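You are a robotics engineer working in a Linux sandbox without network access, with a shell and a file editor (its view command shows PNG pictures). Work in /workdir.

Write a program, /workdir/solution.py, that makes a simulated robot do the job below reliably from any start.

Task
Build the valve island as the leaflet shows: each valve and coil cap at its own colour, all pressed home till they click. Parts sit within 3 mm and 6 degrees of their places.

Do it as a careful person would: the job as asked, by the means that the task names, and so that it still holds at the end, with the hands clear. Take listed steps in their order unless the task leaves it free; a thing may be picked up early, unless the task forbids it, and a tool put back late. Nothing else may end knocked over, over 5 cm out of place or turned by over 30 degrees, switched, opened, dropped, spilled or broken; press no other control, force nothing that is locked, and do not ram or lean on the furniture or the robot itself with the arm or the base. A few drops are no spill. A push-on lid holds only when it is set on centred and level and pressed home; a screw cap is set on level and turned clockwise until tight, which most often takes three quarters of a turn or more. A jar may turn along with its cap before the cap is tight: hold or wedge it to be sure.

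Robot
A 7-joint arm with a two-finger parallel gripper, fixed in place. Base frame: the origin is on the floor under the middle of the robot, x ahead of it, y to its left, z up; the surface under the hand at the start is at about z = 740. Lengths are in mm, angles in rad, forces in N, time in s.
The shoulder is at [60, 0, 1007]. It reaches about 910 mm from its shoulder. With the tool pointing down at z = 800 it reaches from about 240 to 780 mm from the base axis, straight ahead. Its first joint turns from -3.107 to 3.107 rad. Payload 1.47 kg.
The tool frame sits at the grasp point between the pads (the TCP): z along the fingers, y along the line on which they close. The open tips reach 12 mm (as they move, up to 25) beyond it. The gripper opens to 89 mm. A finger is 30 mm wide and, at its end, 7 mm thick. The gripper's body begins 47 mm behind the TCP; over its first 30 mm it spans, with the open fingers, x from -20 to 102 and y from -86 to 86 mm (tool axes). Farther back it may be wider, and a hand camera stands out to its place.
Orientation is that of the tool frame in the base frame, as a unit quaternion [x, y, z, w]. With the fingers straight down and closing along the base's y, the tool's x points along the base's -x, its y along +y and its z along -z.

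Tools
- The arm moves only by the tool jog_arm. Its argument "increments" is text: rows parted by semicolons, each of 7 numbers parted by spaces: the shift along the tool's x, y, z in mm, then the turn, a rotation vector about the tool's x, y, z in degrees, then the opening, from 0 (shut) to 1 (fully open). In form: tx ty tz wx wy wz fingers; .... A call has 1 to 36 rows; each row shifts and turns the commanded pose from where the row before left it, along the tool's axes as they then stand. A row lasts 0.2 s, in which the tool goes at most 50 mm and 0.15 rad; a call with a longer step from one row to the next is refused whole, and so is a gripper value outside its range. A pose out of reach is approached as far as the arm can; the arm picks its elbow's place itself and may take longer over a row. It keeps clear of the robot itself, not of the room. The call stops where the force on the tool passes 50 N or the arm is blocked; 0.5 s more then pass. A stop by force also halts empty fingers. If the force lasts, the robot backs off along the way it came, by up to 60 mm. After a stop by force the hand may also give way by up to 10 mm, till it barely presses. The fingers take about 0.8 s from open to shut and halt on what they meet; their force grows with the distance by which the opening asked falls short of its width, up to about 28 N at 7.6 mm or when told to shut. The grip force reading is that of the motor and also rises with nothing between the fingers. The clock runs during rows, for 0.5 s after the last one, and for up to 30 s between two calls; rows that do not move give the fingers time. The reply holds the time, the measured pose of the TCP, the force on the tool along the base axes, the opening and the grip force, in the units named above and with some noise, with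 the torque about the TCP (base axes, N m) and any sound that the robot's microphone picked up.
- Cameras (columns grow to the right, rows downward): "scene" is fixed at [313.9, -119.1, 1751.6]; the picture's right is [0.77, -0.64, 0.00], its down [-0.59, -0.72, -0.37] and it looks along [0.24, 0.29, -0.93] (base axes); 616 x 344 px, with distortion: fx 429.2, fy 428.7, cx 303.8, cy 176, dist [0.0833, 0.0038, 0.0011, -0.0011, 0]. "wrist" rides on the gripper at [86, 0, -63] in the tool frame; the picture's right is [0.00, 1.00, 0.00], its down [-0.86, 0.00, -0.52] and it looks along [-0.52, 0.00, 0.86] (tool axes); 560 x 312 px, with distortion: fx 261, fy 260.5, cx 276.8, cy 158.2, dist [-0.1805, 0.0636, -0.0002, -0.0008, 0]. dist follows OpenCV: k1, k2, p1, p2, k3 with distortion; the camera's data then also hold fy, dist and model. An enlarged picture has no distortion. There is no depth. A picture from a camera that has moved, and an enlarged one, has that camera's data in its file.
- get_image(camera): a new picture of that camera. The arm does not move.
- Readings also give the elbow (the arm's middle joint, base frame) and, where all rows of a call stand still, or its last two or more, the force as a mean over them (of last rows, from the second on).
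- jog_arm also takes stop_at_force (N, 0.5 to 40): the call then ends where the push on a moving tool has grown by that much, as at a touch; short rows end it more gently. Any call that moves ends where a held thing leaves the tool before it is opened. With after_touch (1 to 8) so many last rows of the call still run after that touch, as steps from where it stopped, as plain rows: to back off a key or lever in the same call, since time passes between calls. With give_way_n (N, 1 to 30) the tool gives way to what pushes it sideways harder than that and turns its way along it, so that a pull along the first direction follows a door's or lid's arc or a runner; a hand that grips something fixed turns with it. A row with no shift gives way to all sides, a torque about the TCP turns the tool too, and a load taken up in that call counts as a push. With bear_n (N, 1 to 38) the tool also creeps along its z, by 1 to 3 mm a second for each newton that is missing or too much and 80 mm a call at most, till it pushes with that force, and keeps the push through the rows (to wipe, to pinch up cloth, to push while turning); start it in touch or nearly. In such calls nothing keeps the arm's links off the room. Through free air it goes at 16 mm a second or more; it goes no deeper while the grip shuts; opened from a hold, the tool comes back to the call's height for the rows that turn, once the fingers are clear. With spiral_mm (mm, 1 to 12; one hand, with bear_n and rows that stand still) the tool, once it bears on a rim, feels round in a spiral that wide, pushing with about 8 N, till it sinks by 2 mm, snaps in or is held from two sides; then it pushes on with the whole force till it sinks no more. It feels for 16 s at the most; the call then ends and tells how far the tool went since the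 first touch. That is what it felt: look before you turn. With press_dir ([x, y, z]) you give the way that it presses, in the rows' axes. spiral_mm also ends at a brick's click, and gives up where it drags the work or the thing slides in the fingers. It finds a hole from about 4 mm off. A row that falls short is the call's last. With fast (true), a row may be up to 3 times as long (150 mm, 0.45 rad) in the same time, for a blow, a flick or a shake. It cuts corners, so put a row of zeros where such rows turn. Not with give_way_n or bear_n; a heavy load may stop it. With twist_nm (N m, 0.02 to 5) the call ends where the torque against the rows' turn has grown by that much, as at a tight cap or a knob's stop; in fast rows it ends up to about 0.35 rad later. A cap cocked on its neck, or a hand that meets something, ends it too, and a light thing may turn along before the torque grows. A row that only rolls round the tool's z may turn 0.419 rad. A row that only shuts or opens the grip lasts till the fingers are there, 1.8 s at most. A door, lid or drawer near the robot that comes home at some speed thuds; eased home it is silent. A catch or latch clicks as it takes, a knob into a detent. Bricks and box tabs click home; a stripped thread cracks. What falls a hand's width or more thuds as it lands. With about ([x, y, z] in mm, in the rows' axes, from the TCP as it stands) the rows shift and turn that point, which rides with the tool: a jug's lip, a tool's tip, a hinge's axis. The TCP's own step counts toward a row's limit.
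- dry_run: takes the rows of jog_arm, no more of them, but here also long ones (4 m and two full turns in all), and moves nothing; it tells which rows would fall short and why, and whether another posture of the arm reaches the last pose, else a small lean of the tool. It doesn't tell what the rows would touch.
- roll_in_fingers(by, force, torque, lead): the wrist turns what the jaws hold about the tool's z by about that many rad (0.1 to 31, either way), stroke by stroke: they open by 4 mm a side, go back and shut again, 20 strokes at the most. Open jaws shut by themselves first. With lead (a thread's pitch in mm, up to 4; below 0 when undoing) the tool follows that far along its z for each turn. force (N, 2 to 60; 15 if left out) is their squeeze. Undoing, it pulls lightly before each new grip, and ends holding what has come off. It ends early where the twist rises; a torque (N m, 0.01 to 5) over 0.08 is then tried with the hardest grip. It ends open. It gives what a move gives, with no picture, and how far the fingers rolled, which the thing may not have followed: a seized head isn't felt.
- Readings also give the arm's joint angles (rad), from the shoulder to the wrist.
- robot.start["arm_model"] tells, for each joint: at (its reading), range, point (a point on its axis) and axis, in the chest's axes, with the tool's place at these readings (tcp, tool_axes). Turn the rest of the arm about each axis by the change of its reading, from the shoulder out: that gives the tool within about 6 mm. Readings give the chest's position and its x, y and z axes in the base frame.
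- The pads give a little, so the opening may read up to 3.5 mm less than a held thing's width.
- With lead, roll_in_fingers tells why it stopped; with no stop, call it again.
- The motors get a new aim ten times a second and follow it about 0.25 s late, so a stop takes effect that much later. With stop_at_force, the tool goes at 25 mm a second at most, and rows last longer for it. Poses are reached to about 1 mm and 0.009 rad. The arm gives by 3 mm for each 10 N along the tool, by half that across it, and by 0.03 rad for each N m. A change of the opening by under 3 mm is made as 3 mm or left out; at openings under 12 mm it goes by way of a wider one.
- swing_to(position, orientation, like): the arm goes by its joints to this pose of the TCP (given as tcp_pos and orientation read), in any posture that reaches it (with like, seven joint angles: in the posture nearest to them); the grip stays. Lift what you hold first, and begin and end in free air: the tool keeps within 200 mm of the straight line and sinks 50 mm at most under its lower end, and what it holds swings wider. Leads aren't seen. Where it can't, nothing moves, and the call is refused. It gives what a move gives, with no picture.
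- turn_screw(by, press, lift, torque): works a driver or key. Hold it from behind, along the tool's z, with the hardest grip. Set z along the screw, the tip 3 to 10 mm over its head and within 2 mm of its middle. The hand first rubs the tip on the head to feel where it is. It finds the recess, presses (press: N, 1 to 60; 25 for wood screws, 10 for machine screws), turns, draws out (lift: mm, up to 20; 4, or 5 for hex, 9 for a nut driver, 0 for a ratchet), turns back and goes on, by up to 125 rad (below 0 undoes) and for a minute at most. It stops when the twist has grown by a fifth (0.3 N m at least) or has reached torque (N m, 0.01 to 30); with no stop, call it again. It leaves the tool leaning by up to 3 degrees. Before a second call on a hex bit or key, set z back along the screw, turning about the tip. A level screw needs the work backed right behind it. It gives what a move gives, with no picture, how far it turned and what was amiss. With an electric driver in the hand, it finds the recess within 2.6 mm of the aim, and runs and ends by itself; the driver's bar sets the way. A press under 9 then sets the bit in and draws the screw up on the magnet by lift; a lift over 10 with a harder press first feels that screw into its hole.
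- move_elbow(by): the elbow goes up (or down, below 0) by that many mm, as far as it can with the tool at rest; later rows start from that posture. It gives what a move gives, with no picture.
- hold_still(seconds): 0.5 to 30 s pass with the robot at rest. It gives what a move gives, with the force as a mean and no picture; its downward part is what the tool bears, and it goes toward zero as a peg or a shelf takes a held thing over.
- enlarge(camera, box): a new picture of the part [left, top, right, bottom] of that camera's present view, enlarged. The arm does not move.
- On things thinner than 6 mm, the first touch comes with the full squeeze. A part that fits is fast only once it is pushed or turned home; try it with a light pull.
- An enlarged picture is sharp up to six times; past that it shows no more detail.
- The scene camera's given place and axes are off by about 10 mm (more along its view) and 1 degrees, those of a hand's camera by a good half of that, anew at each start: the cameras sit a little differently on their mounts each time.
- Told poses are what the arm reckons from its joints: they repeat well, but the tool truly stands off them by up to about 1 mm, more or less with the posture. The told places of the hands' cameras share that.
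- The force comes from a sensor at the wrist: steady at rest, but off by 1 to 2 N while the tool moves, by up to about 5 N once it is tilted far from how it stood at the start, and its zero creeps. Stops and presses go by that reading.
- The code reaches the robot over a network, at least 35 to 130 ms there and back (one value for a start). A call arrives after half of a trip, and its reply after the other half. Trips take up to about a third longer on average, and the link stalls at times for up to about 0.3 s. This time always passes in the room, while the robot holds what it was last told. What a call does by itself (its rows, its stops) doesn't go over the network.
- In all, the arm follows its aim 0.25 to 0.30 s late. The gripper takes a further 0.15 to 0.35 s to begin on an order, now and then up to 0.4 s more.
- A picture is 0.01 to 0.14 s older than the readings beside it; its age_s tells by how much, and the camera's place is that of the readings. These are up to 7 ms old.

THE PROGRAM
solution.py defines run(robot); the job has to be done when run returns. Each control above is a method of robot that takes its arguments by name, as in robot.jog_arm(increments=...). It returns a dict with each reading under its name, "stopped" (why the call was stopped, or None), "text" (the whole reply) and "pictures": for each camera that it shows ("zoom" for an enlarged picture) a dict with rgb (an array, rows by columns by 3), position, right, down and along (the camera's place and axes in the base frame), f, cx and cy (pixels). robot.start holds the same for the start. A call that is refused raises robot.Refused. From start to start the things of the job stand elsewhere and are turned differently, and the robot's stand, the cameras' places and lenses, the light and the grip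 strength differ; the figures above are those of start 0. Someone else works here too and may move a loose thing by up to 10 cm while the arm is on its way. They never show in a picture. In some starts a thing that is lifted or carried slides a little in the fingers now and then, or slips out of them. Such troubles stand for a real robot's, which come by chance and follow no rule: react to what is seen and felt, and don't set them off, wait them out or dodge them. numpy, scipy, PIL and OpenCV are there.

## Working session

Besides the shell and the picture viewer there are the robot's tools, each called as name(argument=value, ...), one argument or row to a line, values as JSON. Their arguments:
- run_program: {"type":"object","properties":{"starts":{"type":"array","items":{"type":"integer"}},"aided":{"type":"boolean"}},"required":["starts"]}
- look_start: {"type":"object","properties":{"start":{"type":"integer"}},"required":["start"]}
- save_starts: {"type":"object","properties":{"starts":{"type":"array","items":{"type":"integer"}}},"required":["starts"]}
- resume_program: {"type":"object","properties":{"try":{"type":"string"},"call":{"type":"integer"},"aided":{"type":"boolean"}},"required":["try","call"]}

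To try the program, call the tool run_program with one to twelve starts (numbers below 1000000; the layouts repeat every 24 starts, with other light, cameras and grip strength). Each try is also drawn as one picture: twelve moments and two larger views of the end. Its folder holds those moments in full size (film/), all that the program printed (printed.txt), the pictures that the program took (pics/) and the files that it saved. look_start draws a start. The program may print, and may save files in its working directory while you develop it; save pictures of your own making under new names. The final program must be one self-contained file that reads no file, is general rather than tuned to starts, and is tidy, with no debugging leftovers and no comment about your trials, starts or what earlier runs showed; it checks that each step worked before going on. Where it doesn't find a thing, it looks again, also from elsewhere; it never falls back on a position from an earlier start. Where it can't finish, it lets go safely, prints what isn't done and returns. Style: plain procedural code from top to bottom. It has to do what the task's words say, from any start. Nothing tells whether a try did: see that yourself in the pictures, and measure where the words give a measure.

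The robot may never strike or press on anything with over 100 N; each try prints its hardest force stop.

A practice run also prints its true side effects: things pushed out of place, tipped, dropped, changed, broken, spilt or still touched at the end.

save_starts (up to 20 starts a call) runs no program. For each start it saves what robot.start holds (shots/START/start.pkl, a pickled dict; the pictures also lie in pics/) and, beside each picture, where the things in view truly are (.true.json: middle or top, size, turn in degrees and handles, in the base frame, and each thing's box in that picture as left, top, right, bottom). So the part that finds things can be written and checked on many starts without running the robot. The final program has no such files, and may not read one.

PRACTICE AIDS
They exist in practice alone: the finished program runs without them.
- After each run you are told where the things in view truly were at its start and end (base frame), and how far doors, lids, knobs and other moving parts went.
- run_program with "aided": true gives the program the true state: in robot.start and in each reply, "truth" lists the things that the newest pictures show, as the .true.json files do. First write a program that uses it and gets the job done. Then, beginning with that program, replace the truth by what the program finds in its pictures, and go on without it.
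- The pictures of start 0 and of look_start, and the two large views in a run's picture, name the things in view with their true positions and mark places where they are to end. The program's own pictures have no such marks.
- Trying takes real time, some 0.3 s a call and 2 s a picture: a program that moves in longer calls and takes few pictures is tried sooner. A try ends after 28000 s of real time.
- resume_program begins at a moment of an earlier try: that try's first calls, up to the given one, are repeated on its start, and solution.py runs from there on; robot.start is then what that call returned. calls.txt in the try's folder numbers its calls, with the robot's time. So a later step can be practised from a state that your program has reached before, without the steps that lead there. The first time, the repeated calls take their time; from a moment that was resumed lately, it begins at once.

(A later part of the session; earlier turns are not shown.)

run_program(
  starts=[275,276,277,278,279,280],
)

```text
start 275: the program ran to its end; ended at 2095 s after 1359 calls; force stops 0; side effects: none; picture: runs/062_start275/film.png
truly, at the start (base frame, mm): solenoid coil middle [498.0, -492.0, 759.0], turned -10.0 degrees; solenoid coil middle [390.0, -554.0, 762.0], turned -141.0 degrees; solenoid coil middle [475.0, -590.0, 762.0], turned -155.0 degrees; solenoid coil middle [557.0, -648.0, 753.0], turned 93.0 degrees; green valve middle [615.0, -4.0, 758.0], turned 154.0 degrees; green coil cap middle [620.0, -410.0, 747.0], turned 67.0 degrees; blue valve middle [585.0, -96.0, 767.0], turned 165.0 degrees; blue coil cap middle [378.0, -503.0, 756.0], turned 80.0 degrees; red valve middle [810.0, -34.0, 752.0], turned -51.0 degrees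; red coil cap middle [341.0, -514.0, 756.0], turned -141.0 degrees; yellow valve middle [741.0, -166.0, 761.0], turned 152.0 degrees; yellow coil cap middle [373.0, -380.0, 756.0], turned 52.0 degrees; bronze silencer middle [257.0, -375.0, 747.0], turned -168.0 degrees; bronze silencer middle [530.0, -225.0, 747.0], turned 154.0 degrees; inlet elbow middle [708.0, 2.0, 749.0], turned 71.0 degrees; clear barrel middle [155.0, -640.0, 784.0], turned -135.0 degrees
truly, at the end (base frame, mm): solenoid coil middle [594.0, -307.0, 813.0], turned -134.0 degrees; solenoid coil middle [563.0, -339.0, 813.0], turned -135.0 degrees; solenoid coil middle [532.0, -369.0, 813.0], turned -135.0 degrees; solenoid coil middle [625.0, -276.0, 813.0], turned -135.0 degrees; green valve middle [618.0, -269.0, 799.0], turned -135.0 degrees; green coil cap middle [625.0, -276.0, 834.0], turned 123.0 degrees; blue valve middle [587.0, -300.0, 799.0], turned -135.0 degrees; blue coil cap middle [594.0, -307.0, 834.0], turned 121.0 degrees; red valve middle [556.0, -331.0, 799.0], turned -135.0 degrees; red coil cap middle [563.0, -338.0, 834.0], turned -123.0 degrees; yellow valve middle [524.0, -362.0, 799.0], turned -135.0 degrees; yellow coil cap middle [531.0, -369.0, 834.0], turned 86.0 degrees; bronze silencer middle [507.0, -404.0, 780.0], turned 105.0 degrees; bronze silencer middle [483.0, -380.0, 780.0], turned 105.0 degrees; inlet elbow middle [647.0, -232.0, 781.0], turned -136.0 degrees; valve board middle [719.0, -105.0, 750.0], turned -115.0 degrees
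green valve: the part is not where it was
coil: a swing was stopped: the held thing left the tool; the commanded pose is now the measured one
silencer: the hand met something, or lost what it held
elbow: the hand met something, or lost what it held
elbow: the pose is out of reach
The valve island is built.

start 276: the program ran to its end; ended at 2070 s after 1339 calls; force stops 0; side effects: none; picture: runs/062_start276/film.png
truly, at the start (base frame, mm): solenoid coil middle [640.0, 155.0, 762.0], turned 135.0 degrees; solenoid coil middle [609.0, 89.0, 762.0], turned 60.0 degrees; solenoid coil middle [674.0, 236.0, 753.0], turned -98.0 degrees; solenoid coil middle [746.0, 60.0, 753.0], turned -155.0 degrees; green valve middle [418.0, 678.0, 758.0], turned 171.0 degrees; green coil cap middle [493.0, 234.0, 747.0], turned -164.0 degrees; blue valve middle [386.0, 595.0, 753.0], turned 174.0 degrees; blue coil cap middle [545.0, 53.0, 756.0], turned 69.0 degrees; red valve middle [584.0, 664.0, 764.0], turned 81.0 degrees; red coil cap middle [517.0, -18.0, 747.0], turned 169.0 degrees; yellow valve middle [535.0, 516.0, 760.0], turned -99.0 degrees; yellow coil cap middle [447.0, 247.0, 747.0], turned -50.0 degrees; bronze silencer middle [472.0, 333.0, 747.0], turned 83.0 degrees; inlet elbow middle [719.0, 431.0, 758.0], turned -72.0 degrees; clear barrel middle [512.0, -193.0, 784.0], turned -90.0 degrees; stop tube middle [512.0, -100.0, 759.0], turned -90.0 degrees
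truly, at the end (base frame, mm): solenoid coil middle [586.0, 397.0, 813.0], turned -90.0 degrees; solenoid coil middle [587.0, 265.0, 813.0], turned -90.0 degrees; solenoid coil middle [587.0, 309.0, 813.0], turned -90.0 degrees; solenoid coil middle [587.0, 353.0, 813.0], turned -90.0 degrees; green valve middle [577.0, 397.0, 799.0], turned -90.0 degrees; green coil cap middle [587.0, 397.0, 834.0], turned -111.0 degrees; blue valve middle [577.0, 353.0, 799.0], turned -90.0 degrees; blue coil cap middle [587.0, 353.0, 834.0], turned 133.0 degrees; red valve middle [577.0, 309.0, 799.0], turned -90.0 degrees; red coil cap middle [587.0, 309.0, 834.0], turned 143.0 degrees; yellow valve middle [577.0, 265.0, 799.0], turned -90.0 degrees; yellow coil cap middle [587.0, 265.0, 834.0], turned -8.0 degrees; bronze silencer middle [594.0, 223.0, 780.0], turned -150.0 degrees; bronze silencer middle [560.0, 223.0, 780.0], turned -150.0 degrees; inlet elbow middle [571.0, 443.0, 781.0], turned -90.0 degrees; coil board middle [587.0, 95.0, 750.0], turned -90.0 degrees
green valve: the hand met something, or lost what it held
blue valve: the part has shifted in the fingers
silencer: the part is not where it was
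silencer: the hand met something, or lost what it held
The valve island is built.

start 277: the program ran to its end; ended at 1801 s after 1097 calls; force stops 0; side effects: none; picture: runs/062_start277/film.png
truly, at the start (base frame, mm): solenoid coil middle [530.0, -484.0, 758.0], turned 10.0 degrees; solenoid coil middle [482.0, -543.0, 762.0], turned 21.0 degrees; solenoid coil middle [537.0, -564.0, 762.0], turned -135.0 degrees; solenoid coil middle [427.0, -669.0, 753.0], turned -70.0 degrees; green valve middle [610.0, 13.0, 752.0], turned 144.0 degrees; green coil cap middle [445.0, -472.0, 756.0], turned 173.0 degrees; blue valve middle [559.0, -102.0, 755.0], turned -138.0 degrees; blue coil cap middle [424.0, -502.0, 756.0], turned -135.0 degrees; red valve middle [744.0, -84.0, 787.0], turned 78.0 degrees; red coil cap middle [282.0, -525.0, 747.0], turned 82.0 degrees; yellow valve middle [667.0, -190.0, 761.0], turned -166.0 degrees; yellow coil cap middle [507.0, -324.0, 747.0], turned 90.0 degrees; bronze silencer middle [461.0, -272.0, 747.0], turned -175.0 degrees; bronze silencer middle [620.0, -483.0, 747.0], turned 43.0 degrees; inlet elbow middle [771.0, -232.0, 749.0], turned -85.0 degrees; coil board middle [447.0, -525.0, 750.0], turned -135.0 degrees
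truly, at the end (base frame, mm): solenoid coil middle [598.0, -373.0, 813.0], turned -136.0 degrees; solenoid coil middle [660.0, -311.0, 813.0], turned -136.0 degrees; solenoid coil middle [630.0, -342.0, 813.0], turned -135.0 degrees; solenoid coil middle [567.0, -404.0, 813.0], turned -135.0 degrees; green valve middle [653.0, -304.0, 799.0], turned -135.0 degrees; green coil cap middle [660.0, -311.0, 834.0], turned 140.0 degrees; blue valve middle [622.0, -335.0, 799.0], turned -135.0 degrees; blue coil cap middle [629.0, -342.0, 834.0], turned 161.0 degrees; red valve middle [591.0, -366.0, 799.0], turned -135.0 degrees; red coil cap middle [598.0, -373.0, 834.0], turned -82.0 degrees; yellow valve middle [560.0, -397.0, 799.0], turned -135.0 degrees; yellow coil cap middle [567.0, -405.0, 834.0], turned 138.0 degrees; bronze silencer middle [518.0, -415.0, 780.0], turned 105.0 degrees; bronze silencer middle [542.0, -439.0, 780.0], turned 105.0 degrees; inlet elbow middle [682.0, -268.0, 781.0], turned -136.0 degrees; valve board middle [704.0, -109.0, 750.0], turned -138.0 degrees
yellow valve: a swing was stopped: the held thing left the tool; the commanded pose is now the measured one
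silencer: the hand met something, or lost what it held
The valve island is built.

start 278: the program ran to its end; ended at 2136 s after 1189 calls; force stops 0; side effects: none; picture: runs/062_start278/film.png
truly, at the start (base frame, mm): solenoid coil middle [532.0, -521.0, 762.0], turned -135.0 degrees; solenoid coil middle [354.0, -581.0, 753.0], turned -58.0 degrees; solenoid coil middle [539.0, -675.0, 753.0], turned 156.0 degrees; solenoid coil middle [453.0, -642.0, 757.0], turned -68.0 degrees; green valve middle [681.0, 3.0, 787.0], turned -139.0 degrees; green coil cap middle [417.0, -428.0, 756.0], turned -13.0 degrees; blue valve middle [627.0, -44.0, 787.0], turned -139.0 degrees; blue coil cap middle [392.0, -487.0, 756.0], turned 133.0 degrees; red valve middle [762.0, -146.0, 788.0], turned -36.0 degrees; red coil cap middle [348.0, -491.0, 756.0], turned -139.0 degrees; yellow valve middle [699.0, -176.0, 761.0], turned -144.0 degrees; yellow coil cap middle [387.0, -392.0, 756.0], turned -135.0 degrees; bronze silencer middle [555.0, -214.0, 747.0], turned -50.0 degrees; bronze silencer middle [487.0, -238.0, 747.0], turned -2.0 degrees; inlet elbow middle [590.0, -162.0, 749.0], turned 169.0 degrees; clear barrel middle [155.0, -640.0, 784.0], turned -135.0 degrees
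truly, at the end (base frame, mm): solenoid coil middle [593.0, -307.0, 813.0], turned -138.0 degrees; solenoid coil middle [625.0, -277.0, 813.0], turned -135.0 degrees; solenoid coil middle [531.0, -369.0, 813.0], turned -135.0 degrees; solenoid coil middle [563.0, -338.0, 813.0], turned -135.0 degrees; green valve middle [618.0, -269.0, 799.0], turned -135.0 degrees; green coil cap middle [625.0, -276.0, 834.0], turned -1.0 degrees; blue valve middle [587.0, -300.0, 799.0], turned -135.0 degrees; blue coil cap middle [594.0, -307.0, 834.0], turned -165.0 degrees; red valve middle [556.0, -331.0, 799.0], turned -135.0 degrees; red coil cap middle [563.0, -338.0, 834.0], turned 158.0 degrees; yellow valve middle [524.0, -362.0, 799.0], turned -135.0 degrees; yellow coil cap middle [531.0, -369.0, 834.0], turned -160.0 degrees; bronze silencer middle [507.0, -404.0, 780.0], turned -75.0 degrees; bronze silencer middle [483.0, -380.0, 780.0], turned 105.0 degrees; inlet elbow middle [647.0, -233.0, 781.0], turned -135.0 degrees; valve board middle [705.0, -80.0, 750.0], turned -139.0 degrees
green valve: the hand met something, or lost what it held
red cap: the part is not where it was
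silencer: the hand met something, or lost what it held
silencer: the arm cannot get there
The valve island is built.

start 279: the program ran to its end; ended at 1939 s after 1220 calls; force stops 0; side effects: none; picture: runs/062_start279/film.png
truly, at the start (base frame, mm): solenoid coil middle [633.0, 11.0, 756.0], turned 153.0 degrees; solenoid coil middle [626.0, -171.0, 762.0], turned 95.0 degrees; solenoid coil middle [679.0, -119.0, 762.0], turned -90.0 degrees; solenoid coil middle [739.0, -180.0, 753.0], turned 25.0 degrees; green valve middle [377.0, 351.0, 759.0], turned -164.0 degrees; green coil cap middle [457.0, 42.0, 747.0], turned 65.0 degrees; blue valve middle [430.0, 210.0, 752.0], turned -108.0 degrees; blue coil cap middle [546.0, -168.0, 756.0], turned -17.0 degrees; red valve middle [581.0, 378.0, 761.0], turned -47.0 degrees; red coil cap middle [584.0, -225.0, 756.0], turned 7.0 degrees; yellow valve middle [548.0, 283.0, 761.0], turned -75.0 degrees; yellow coil cap middle [390.0, -57.0, 747.0], turned -43.0 degrees; bronze silencer middle [447.0, -275.0, 747.0], turned 64.0 degrees; bronze silencer middle [624.0, -227.0, 756.0], turned 49.0 degrees; inlet elbow middle [670.0, 39.0, 758.0], turned 147.0 degrees
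truly, at the end (base frame, mm): solenoid coil middle [587.0, 59.0, 813.0], turned -90.0 degrees; solenoid coil middle [587.0, 15.0, 813.0], turned -90.0 degrees; solenoid coil middle [588.0, 103.0, 813.0], turned -90.0 degrees; solenoid coil middle [587.0, 147.0, 813.0], turned -91.0 degrees; green valve middle [577.0, 147.0, 799.0], turned -90.0 degrees; green coil cap middle [587.0, 147.0, 834.0], turned 5.0 degrees; blue valve middle [577.0, 103.0, 800.0], turned -90.0 degrees; blue coil cap middle [588.0, 103.0, 834.0], turned -66.0 degrees; red valve middle [577.0, 59.0, 799.0], turned -90.0 degrees; red coil cap middle [587.0, 59.0, 834.0], turned -32.0 degrees; yellow valve middle [577.0, 15.0, 799.0], turned -90.0 degrees; yellow coil cap middle [587.0, 15.0, 834.0], turned -24.0 degrees; bronze silencer middle [560.0, -27.0, 780.0], turned 150.0 degrees; bronze silencer middle [594.0, -27.0, 780.0], turned -90.0 degrees; inlet elbow middle [572.0, 193.0, 781.0], turned -88.0 degrees; coil board middle [587.0, -155.0, 750.0], turned -90.0 degrees
yellow valve: the hand met something, or lost what it held
yellow valve: the part has slid too far in the fingers
coil: the part is not where it was
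elbow: a swing was stopped: the held thing left the tool; the commanded pose is now the measured one
The valve island is built.

start 280: the program ran to its end; ended at 1985 s after 1143 calls; force stops 0; side effects: none; picture: runs/062_start280/film.png
truly, at the start (base frame, mm): solenoid coil middle [563.0, 40.0, 762.0], turned -94.0 degrees; solenoid coil middle [591.0, -13.0, 762.0], turned -173.0 degrees; solenoid coil middle [634.0, 125.0, 762.0], turned -107.0 degrees; solenoid coil middle [688.0, -33.0, 752.0], turned 119.0 degrees; green valve middle [493.0, 592.0, 763.0], turned 95.0 degrees; green coil cap middle [528.0, 122.0, 756.0], turned 155.0 degrees; blue valve middle [471.0, 499.0, 762.0], turned -175.0 degrees; blue coil cap middle [513.0, 44.0, 756.0], turned -81.0 degrees; red valve middle [646.0, 617.0, 761.0], turned 89.0 degrees; red coil cap middle [520.0, -5.0, 756.0], turned -81.0 degrees; yellow valve middle [664.0, 429.0, 760.0], turned -161.0 degrees; yellow coil cap middle [524.0, 199.0, 750.0], turned 13.0 degrees; bronze silencer middle [774.0, 46.0, 747.0], turned -140.0 degrees; bronze silencer middle [484.0, 240.0, 747.0], turned 123.0 degrees; inlet elbow middle [629.0, 180.0, 750.0], turned -40.0 degrees; coil board middle [544.0, 49.0, 750.0], turned -81.0 degrees
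truly, at the end (base frame, mm): solenoid coil middle [587.0, 260.0, 813.0], turned -90.0 degrees; solenoid coil middle [588.0, 215.0, 813.0], turned -90.0 degrees; solenoid coil middle [586.0, 304.0, 813.0], turned -90.0 degrees; solenoid coil middle [586.0, 348.0, 813.0], turned -91.0 degrees; green valve middle [577.0, 347.0, 799.0], turned -90.0 degrees; green coil cap middle [587.0, 347.0, 834.0], turned 159.0 degrees; blue valve middle [577.0, 303.0, 799.0], turned -90.0 degrees; blue coil cap middle [587.0, 303.0, 834.0], turned -83.0 degrees; red valve middle [577.0, 259.0, 799.0], turned -90.0 degrees; red coil cap middle [587.0, 259.0, 834.0], turned -69.0 degrees; yellow valve middle [577.0, 215.0, 799.0], turned -90.0 degrees; yellow coil cap middle [587.0, 215.0, 834.0], turned 41.0 degrees; bronze silencer middle [594.0, 173.0, 780.0], turned -155.0 degrees; bronze silencer middle [560.0, 173.0, 780.0], turned 147.0 degrees; inlet elbow middle [571.0, 393.0, 781.0], turned -89.0 degrees; coil board middle [544.0, 49.0, 750.0], turned -81.0 degrees
red valve: the part is not where it was
elbow: the part did not go into its seat
The valve island is built.
```

run_program(
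  starts=[281,282,283,284,285,286],
)

```text
start 281: the program ran to its end; ended at 1722 s after 1094 calls; force stops 0; side effects: none; picture: runs/063_start281/film.png
truly, at the start (base frame, mm): solenoid coil middle [691.0, 124.0, 753.0], turned -5.0 degrees; solenoid coil middle [599.0, -67.0, 762.0], turned -127.0 degrees; solenoid coil middle [643.0, -8.0, 762.0], turned 42.0 degrees; solenoid coil middle [742.0, -78.0, 753.0], turned 179.0 degrees; green valve middle [481.0, 662.0, 753.0], turned 98.0 degrees; green coil cap middle [511.0, 54.0, 756.0], turned -93.0 degrees; blue valve middle [456.0, 487.0, 760.0], turned -97.0 degrees; blue coil cap middle [508.0, 4.0, 756.0], turned -93.0 degrees; red valve middle [609.0, 619.0, 761.0], turned 94.0 degrees; red coil cap middle [475.0, -58.0, 756.0], turned 1.0 degrees; yellow valve middle [535.0, 475.0, 759.0], turned -97.0 degrees; yellow coil cap middle [602.0, 111.0, 747.0], turned -92.0 degrees; bronze silencer middle [729.0, 204.0, 747.0], turned 56.0 degrees; bronze silencer middle [724.0, 247.0, 747.0], turned 25.0 degrees; inlet elbow middle [466.0, 322.0, 758.0], turned -80.0 degrees; clear barrel middle [512.0, -243.0, 784.0], turned -90.0 degrees
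truly, at the end (base frame, mm): solenoid coil middle [587.0, 216.0, 813.0], turned -90.0 degrees; solenoid coil middle [586.0, 259.0, 813.0], turned -90.0 degrees; solenoid coil middle [587.0, 303.0, 813.0], turned -90.0 degrees; solenoid coil middle [587.0, 347.0, 813.0], turned -91.0 degrees; green valve middle [577.0, 347.0, 799.0], turned -90.0 degrees; green coil cap middle [587.0, 347.0, 834.0], turned -76.0 degrees; blue valve middle [577.0, 303.0, 799.0], turned -90.0 degrees; blue coil cap middle [587.0, 303.0, 834.0], turned -65.0 degrees; red valve middle [577.0, 259.0, 799.0], turned -90.0 degrees; red coil cap middle [587.0, 259.0, 834.0], turned -31.0 degrees; yellow valve middle [577.0, 215.0, 799.0], turned -90.0 degrees; yellow coil cap middle [587.0, 215.0, 834.0], turned -66.0 degrees; bronze silencer middle [594.0, 173.0, 780.0], turned -150.0 degrees; bronze silencer middle [560.0, 173.0, 780.0], turned 150.0 degrees; inlet elbow middle [571.0, 393.0, 781.0], turned -89.0 degrees; valve board middle [560.0, 557.0, 750.0], turned -97.0 degrees
coil: a swing was stopped: the held thing left the tool; the commanded pose is now the measured one
red cap: the hand met something, or lost what it held
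The valve island is built.

start 282: the program ran to its end; ended at 1748 s after 1095 calls; force stops 0; side effects: none; picture: runs/063_start282/film.png
truly, at the start (base frame, mm): solenoid coil middle [614.0, 48.0, 762.0], turned -61.0 degrees; solenoid coil middle [506.0, -110.0, 753.0], turned -158.0 degrees; solenoid coil middle [771.0, -34.0, 753.0], turned -133.0 degrees; solenoid coil middle [769.0, -116.0, 753.0], turned -85.0 degrees; green valve middle [379.0, 567.0, 761.0], turned 175.0 degrees; green coil cap middle [460.0, 126.0, 747.0], turned 126.0 degrees; blue valve middle [503.0, 347.0, 752.0], turned -37.0 degrees; blue coil cap middle [555.0, -5.0, 756.0], turned -90.0 degrees; red valve middle [503.0, 532.0, 787.0], turned -99.0 degrees; red coil cap middle [555.0, -55.0, 756.0], turned -90.0 degrees; yellow valve middle [467.0, 489.0, 761.0], turned -147.0 degrees; yellow coil cap middle [531.0, 131.0, 751.0], turned -27.0 degrees; bronze silencer middle [433.0, 253.0, 747.0], turned -146.0 degrees; bronze silencer middle [434.0, 44.0, 747.0], turned -141.0 degrees; inlet elbow middle [572.0, 547.0, 758.0], turned 112.0 degrees; coil board middle [587.0, -5.0, 750.0], turned -90.0 degrees
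truly, at the end (base frame, mm): solenoid coil middle [587.0, 253.0, 813.0], turned -90.0 degrees; solenoid coil middle [587.0, 209.0, 813.0], turned -90.0 degrees; solenoid coil middle [587.0, 165.0, 813.0], turned -90.0 degrees; solenoid coil middle [587.0, 298.0, 813.0], turned -90.0 degrees; green valve middle [577.0, 297.0, 799.0], turned -90.0 degrees; green coil cap middle [587.0, 297.0, 834.0], turned 137.0 degrees; blue valve middle [577.0, 253.0, 799.0], turned -90.0 degrees; blue coil cap middle [587.0, 253.0, 834.0], turned -52.0 degrees; red valve middle [577.0, 209.0, 799.0], turned -90.0 degrees; red coil cap middle [587.0, 209.0, 834.0], turned -43.0 degrees; yellow valve middle [577.0, 165.0, 799.0], turned -90.0 degrees; yellow coil cap middle [587.0, 165.0, 834.0], turned 5.0 degrees; bronze silencer middle [594.0, 123.0, 780.0], turned -150.0 degrees; bronze silencer middle [560.0, 123.0, 780.0], turned 150.0 degrees; inlet elbow middle [571.0, 343.0, 781.0], turned -90.0 degrees; coil board middle [587.0, -5.0, 750.0], turned -90.0 degrees
coil: the part is not where it was
The valve island is built.

start 283: the program ran to its end; ended at 1613 s after 984 calls; force stops 0; side effects: none; picture: runs/063_start283/film.png
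truly, at the start (base frame, mm): solenoid coil middle [529.0, -414.0, 762.0], turned -135.0 degrees; solenoid coil middle [478.0, -465.0, 762.0], turned -135.0 degrees; solenoid coil middle [627.0, -471.0, 753.0], turned -137.0 degrees; solenoid coil middle [488.0, -525.0, 762.0], turned 104.0 degrees; green valve middle [685.0, 32.0, 755.0], turned 150.0 degrees; green coil cap middle [484.0, -332.0, 756.0], turned 90.0 degrees; blue valve middle [710.0, -48.0, 787.0], turned -120.0 degrees; blue coil cap middle [460.0, -396.0, 756.0], turned -135.0 degrees; red valve middle [858.0, 49.0, 752.0], turned 114.0 degrees; red coil cap middle [400.0, -424.0, 756.0], turned 67.0 degrees; yellow valve middle [783.0, -55.0, 762.0], turned 137.0 degrees; yellow coil cap middle [560.0, -148.0, 747.0], turned -106.0 degrees; bronze silencer middle [353.0, -329.0, 747.0], turned -70.0 degrees; bronze silencer middle [648.0, -362.0, 747.0], turned 152.0 degrees; inlet elbow middle [673.0, -92.0, 749.0], turned -16.0 degrees; coil board middle [482.0, -419.0, 750.0], turned -135.0 degrees
truly, at the end (base frame, mm): solenoid coil middle [633.0, -267.0, 813.0], turned -135.0 degrees; solenoid coil middle [602.0, -298.0, 813.0], turned -135.0 degrees; solenoid coil middle [695.0, -205.0, 813.0], turned -135.0 degrees; solenoid coil middle [664.0, -236.0, 813.0], turned -135.0 degrees; green valve middle [688.0, -198.0, 799.0], turned -135.0 degrees; green coil cap middle [695.0, -205.0, 834.0], turned 107.0 degrees; blue valve middle [657.0, -229.0, 799.0], turned -135.0 degrees; blue coil cap middle [664.0, -236.0, 834.0], turned -111.0 degrees; red valve middle [626.0, -260.0, 799.0], turned -135.0 degrees; red coil cap middle [633.0, -267.0, 834.0], turned 95.0 degrees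; yellow valve middle [595.0, -291.0, 799.0], turned -135.0 degrees; yellow coil cap middle [602.0, -298.0, 834.0], turned -124.0 degrees; bronze silencer middle [578.0, -333.0, 780.0], turned 165.0 degrees; bronze silencer middle [554.0, -309.0, 780.0], turned 105.0 degrees; inlet elbow middle [717.0, -162.0, 781.0], turned -135.0 degrees; valve board middle [795.0, -55.0, 750.0], turned -120.0 degrees
The valve island is built.

start 284: the program ran to its end; ended at 1826 s after 1156 calls; force stops 0; side effects: none; picture: runs/063_start284/film.png
truly, at the start (base frame, mm): solenoid coil middle [618.0, 18.0, 762.0], turned 56.0 degrees; solenoid coil middle [616.0, -163.0, 753.0], turned -160.0 degrees; solenoid coil middle [668.0, -34.0, 762.0], turned -154.0 degrees; solenoid coil middle [756.0, -52.0, 753.0], turned -5.0 degrees; green valve middle [498.0, 524.0, 761.0], turned 124.0 degrees; green coil cap middle [552.0, 13.0, 756.0], turned -79.0 degrees; blue valve middle [446.0, 399.0, 763.0], turned -171.0 degrees; blue coil cap middle [580.0, -67.0, 756.0], turned -70.0 degrees; red valve middle [623.0, 451.0, 761.0], turned -29.0 degrees; red coil cap middle [567.0, -147.0, 747.0], turned -68.0 degrees; yellow valve middle [650.0, 307.0, 752.0], turned -180.0 degrees; yellow coil cap middle [406.0, 32.0, 747.0], turned 8.0 degrees; bronze silencer middle [658.0, 188.0, 747.0], turned 85.0 degrees; bronze silencer middle [458.0, 42.0, 747.0], turned -82.0 degrees; inlet elbow middle [673.0, 415.0, 758.0], turned 90.0 degrees; stop tube middle [512.0, -250.0, 759.0], turned -90.0 degrees
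truly, at the end (base frame, mm): solenoid coil middle [587.0, 115.0, 813.0], turned -90.0 degrees; solenoid coil middle [586.0, 247.0, 813.0], turned -90.0 degrees; solenoid coil middle [586.0, 159.0, 813.0], turned -90.0 degrees; solenoid coil middle [587.0, 203.0, 813.0], turned -90.0 degrees; green valve middle [577.0, 247.0, 799.0], turned -90.0 degrees; green coil cap middle [587.0, 247.0, 834.0], turned 10.0 degrees; blue valve middle [577.0, 203.0, 799.0], turned -90.0 degrees; blue coil cap middle [587.0, 203.0, 834.0], turned -74.0 degrees; red valve middle [577.0, 159.0, 799.0], turned -90.0 degrees; red coil cap middle [587.0, 159.0, 834.0], turned -134.0 degrees; yellow valve middle [577.0, 115.0, 799.0], turned -90.0 degrees; yellow coil cap middle [587.0, 115.0, 834.0], turned -70.0 degrees; bronze silencer middle [594.0, 73.0, 780.0], turned -149.0 degrees; bronze silencer middle [560.0, 73.0, 780.0], turned 150.0 degrees; inlet elbow middle [572.0, 293.0, 781.0], turned -89.0 degrees; coil board middle [587.0, -55.0, 750.0], turned -90.0 degrees
blue valve: the part is not where it was
The valve island is built.

start 285: the program ran to its end; ended at 1745 s after 1073 calls; force stops 0; side effects: none; picture: runs/063_start285/film.png
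truly, at the start (base frame, mm): solenoid coil middle [582.0, -392.0, 759.0], turned -178.0 degrees; solenoid coil middle [530.0, -460.0, 762.0], turned -78.0 degrees; solenoid coil middle [589.0, -465.0, 762.0], turned -130.0 degrees; solenoid coil middle [556.0, -537.0, 762.0], turned 106.0 degrees; green valve middle [750.0, 142.0, 764.0], turned 36.0 degrees; green coil cap middle [514.0, -388.0, 756.0], turned 88.0 degrees; blue valve middle [609.0, 23.0, 752.0], turned -164.0 degrees; blue coil cap middle [471.0, -413.0, 756.0], turned -130.0 degrees; red valve middle [749.0, -58.0, 761.0], turned -130.0 degrees; red coil cap middle [439.0, -451.0, 756.0], turned -130.0 degrees; yellow valve middle [710.0, -28.0, 763.0], turned -144.0 degrees; yellow coil cap middle [519.0, -302.0, 750.0], turned -43.0 degrees; bronze silencer middle [387.0, -281.0, 747.0], turned 105.0 degrees; bronze silencer middle [551.0, -256.0, 749.0], turned 45.0 degrees; inlet elbow middle [788.0, -264.0, 758.0], turned -78.0 degrees; stop tube middle [291.0, -503.0, 759.0], turned -135.0 degrees
truly, at the end (base frame, mm): solenoid coil middle [664.0, -236.0, 813.0], turned -135.0 degrees; solenoid coil middle [634.0, -268.0, 813.0], turned -135.0 degrees; solenoid coil middle [696.0, -205.0, 813.0], turned -135.0 degrees; solenoid coil middle [602.0, -299.0, 813.0], turned -134.0 degrees; green valve middle [689.0, -198.0, 799.0], turned -135.0 degrees; green coil cap middle [696.0, -205.0, 834.0], turned 97.0 degrees; blue valve middle [657.0, -229.0, 799.0], turned -135.0 degrees; blue coil cap middle [664.0, -236.0, 834.0], turned -55.0 degrees; red valve middle [626.0, -260.0, 799.0], turned -135.0 degrees; red coil cap middle [633.0, -267.0, 834.0], turned -84.0 degrees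; yellow valve middle [595.0, -291.0, 799.0], turned -135.0 degrees; yellow coil cap middle [603.0, -298.0, 834.0], turned 20.0 degrees; bronze silencer middle [554.0, -309.0, 780.0], turned 105.0 degrees; bronze silencer middle [578.0, -333.0, 780.0], turned 104.0 degrees; inlet elbow middle [717.0, -162.0, 781.0], turned -135.0 degrees; valve board middle [750.0, 19.0, 750.0], turned -144.0 degrees
elbow: the part did not go into its seat
The valve island is built.

start 286: the program ran to its end; ended at 1671 s after 1066 calls; force stops 0; side effects: none; picture: runs/063_start286/film.png
truly, at the start (base frame, mm): solenoid coil middle [647.0, 84.0, 753.0], turned 137.0 degrees; solenoid coil middle [541.0, -102.0, 762.0], turned -19.0 degrees; solenoid coil middle [720.0, 144.0, 753.0], turned 151.0 degrees; solenoid coil middle [630.0, -154.0, 762.0], turned 177.0 degrees; green valve middle [341.0, 428.0, 761.0], turned 163.0 degrees; green coil cap middle [532.0, 104.0, 751.0], turned 167.0 degrees; blue valve middle [351.0, 275.0, 752.0], turned -158.0 degrees; blue coil cap middle [498.0, -80.0, 756.0], turned -97.0 degrees; red valve middle [463.0, 490.0, 756.0], turned 105.0 degrees; red coil cap middle [492.0, -130.0, 756.0], turned -97.0 degrees; yellow valve middle [524.0, 385.0, 764.0], turned 98.0 degrees; yellow coil cap middle [451.0, 100.0, 747.0], turned -148.0 degrees; bronze silencer middle [511.0, 209.0, 747.0], turned 166.0 degrees; bronze silencer middle [449.0, -6.0, 756.0], turned 115.0 degrees; inlet elbow middle [609.0, 441.0, 751.0], turned -7.0 degrees; valve board middle [487.0, 392.0, 750.0], turned -75.0 degrees
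truly, at the end (base frame, mm): solenoid coil middle [586.0, 203.0, 813.0], turned -91.0 degrees; solenoid coil middle [587.0, 115.0, 813.0], turned -90.0 degrees; solenoid coil middle [587.0, 159.0, 813.0], turned -90.0 degrees; solenoid coil middle [587.0, 248.0, 813.0], turned -90.0 degrees; green valve middle [577.0, 247.0, 799.0], turned -90.0 degrees; green coil cap middle [587.0, 247.0, 834.0], turned 153.0 degrees; blue valve middle [577.0, 203.0, 799.0], turned -90.0 degrees; blue coil cap middle [587.0, 203.0, 834.0], turned -173.0 degrees; red valve middle [577.0, 159.0, 799.0], turned -90.0 degrees; red coil cap middle [587.0, 159.0, 834.0], turned -59.0 degrees; yellow valve middle [577.0, 115.0, 799.0], turned -90.0 degrees; yellow coil cap middle [587.0, 116.0, 834.0], turned -39.0 degrees; bronze silencer middle [594.0, 73.0, 780.0], turned -30.0 degrees; bronze silencer middle [560.0, 73.0, 780.0], turned 146.0 degrees; inlet elbow middle [572.0, 293.0, 781.0], turned -90.0 degrees; valve board middle [487.0, 392.0, 750.0], turned -75.0 degrees
blue valve: the pose is out of reach
blue valve: the part is not where it was
coil: a swing was stopped: the held thing left the tool; the commanded pose is now the measured one
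blue cap: the hand met something, or lost what it held
silencer: the hand met something, or lost what it held
The valve island is built.
```

```bash
cd /workdir; md5sum solution.py final_c.py runs/06[23]_*/solution.py | awk '{print $1}' | sort | uniq -c; grep -c DEBUG solution.py; for p in "left the tool" "met something, or lost" "shifted in the fingers\|slid too far" "not where it was" "did not go into its seat" "out of reach\|cannot get there" "is built" "Not done"; do echo "$p: $(cat runs/06[23]_*/printed.txt | grep -c "$p") times in $(grep -l "$p" runs/06[23]_*/printed.txt | wc -l) tries"; done
```

```text
     14 d3250778ddd152abb14f59502a0948ad
0
left the tool: 5 times in 5 tries
met something, or lost: 11 times in 7 tries
shifted in the fingers\|slid too far: 2 times in 2 tries
not where it was: 8 times in 8 tries
did not go into its seat: 2 times in 2 tries
out of reach\|cannot get there: 3 times in 3 tries
is built: 12 times in 12 tries
Not done: 0 times in 0 tries
```

View /workdir/runs/063_start286/film.png

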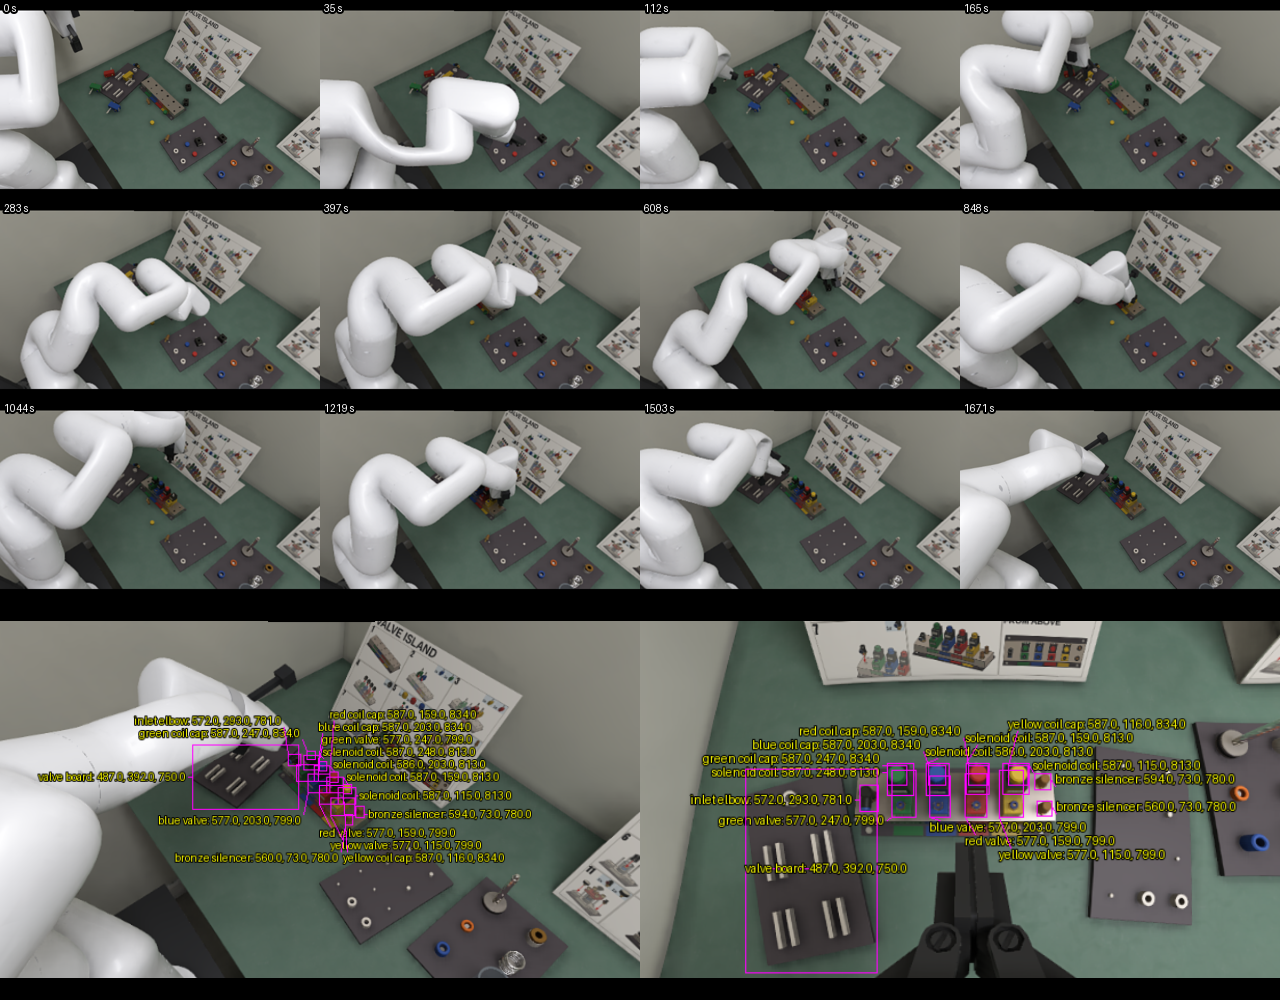

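View /workdir/runs/062_start279/film.png

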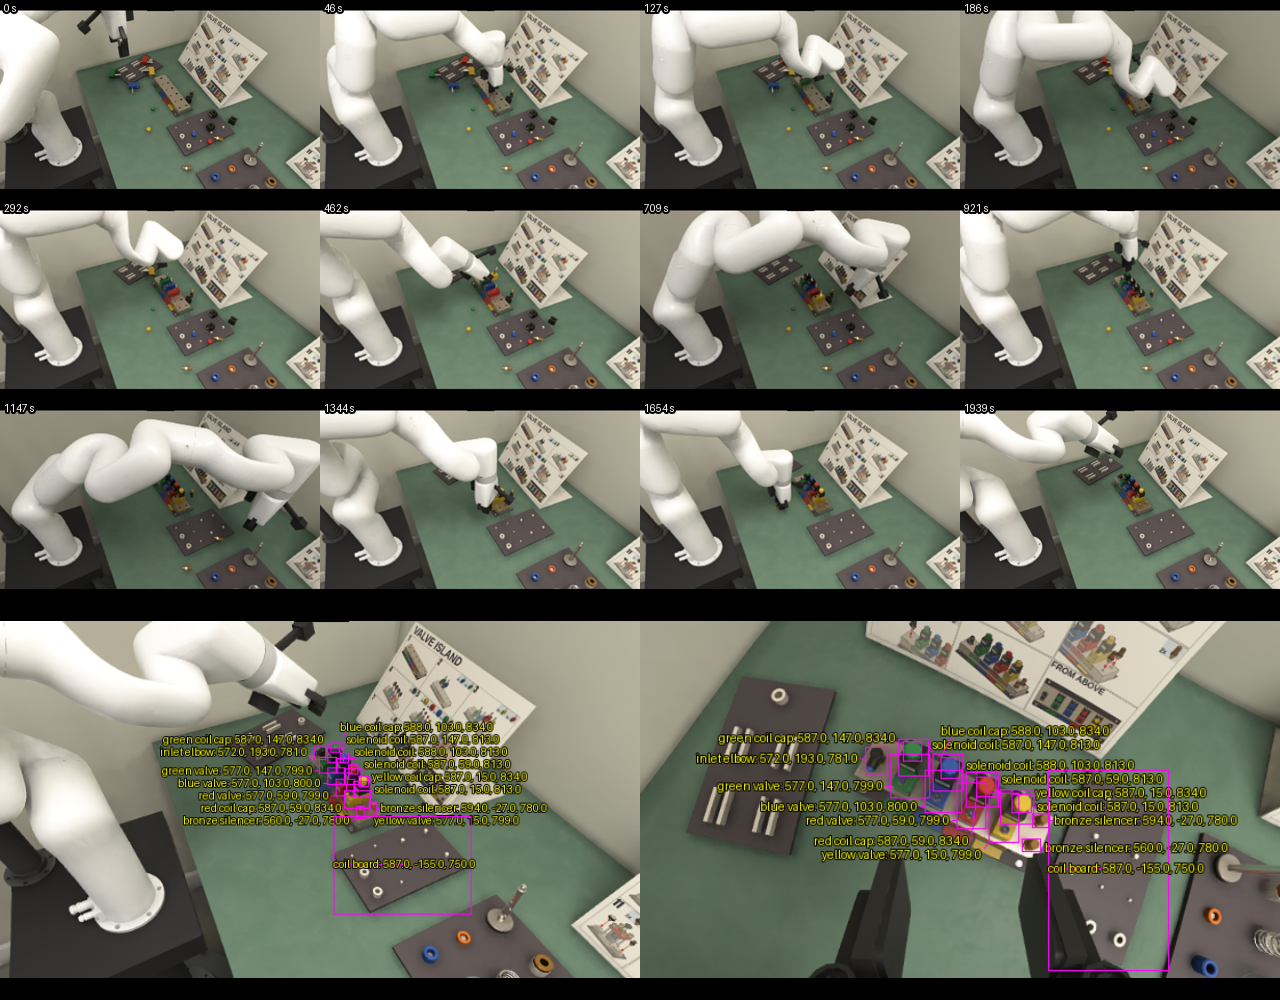

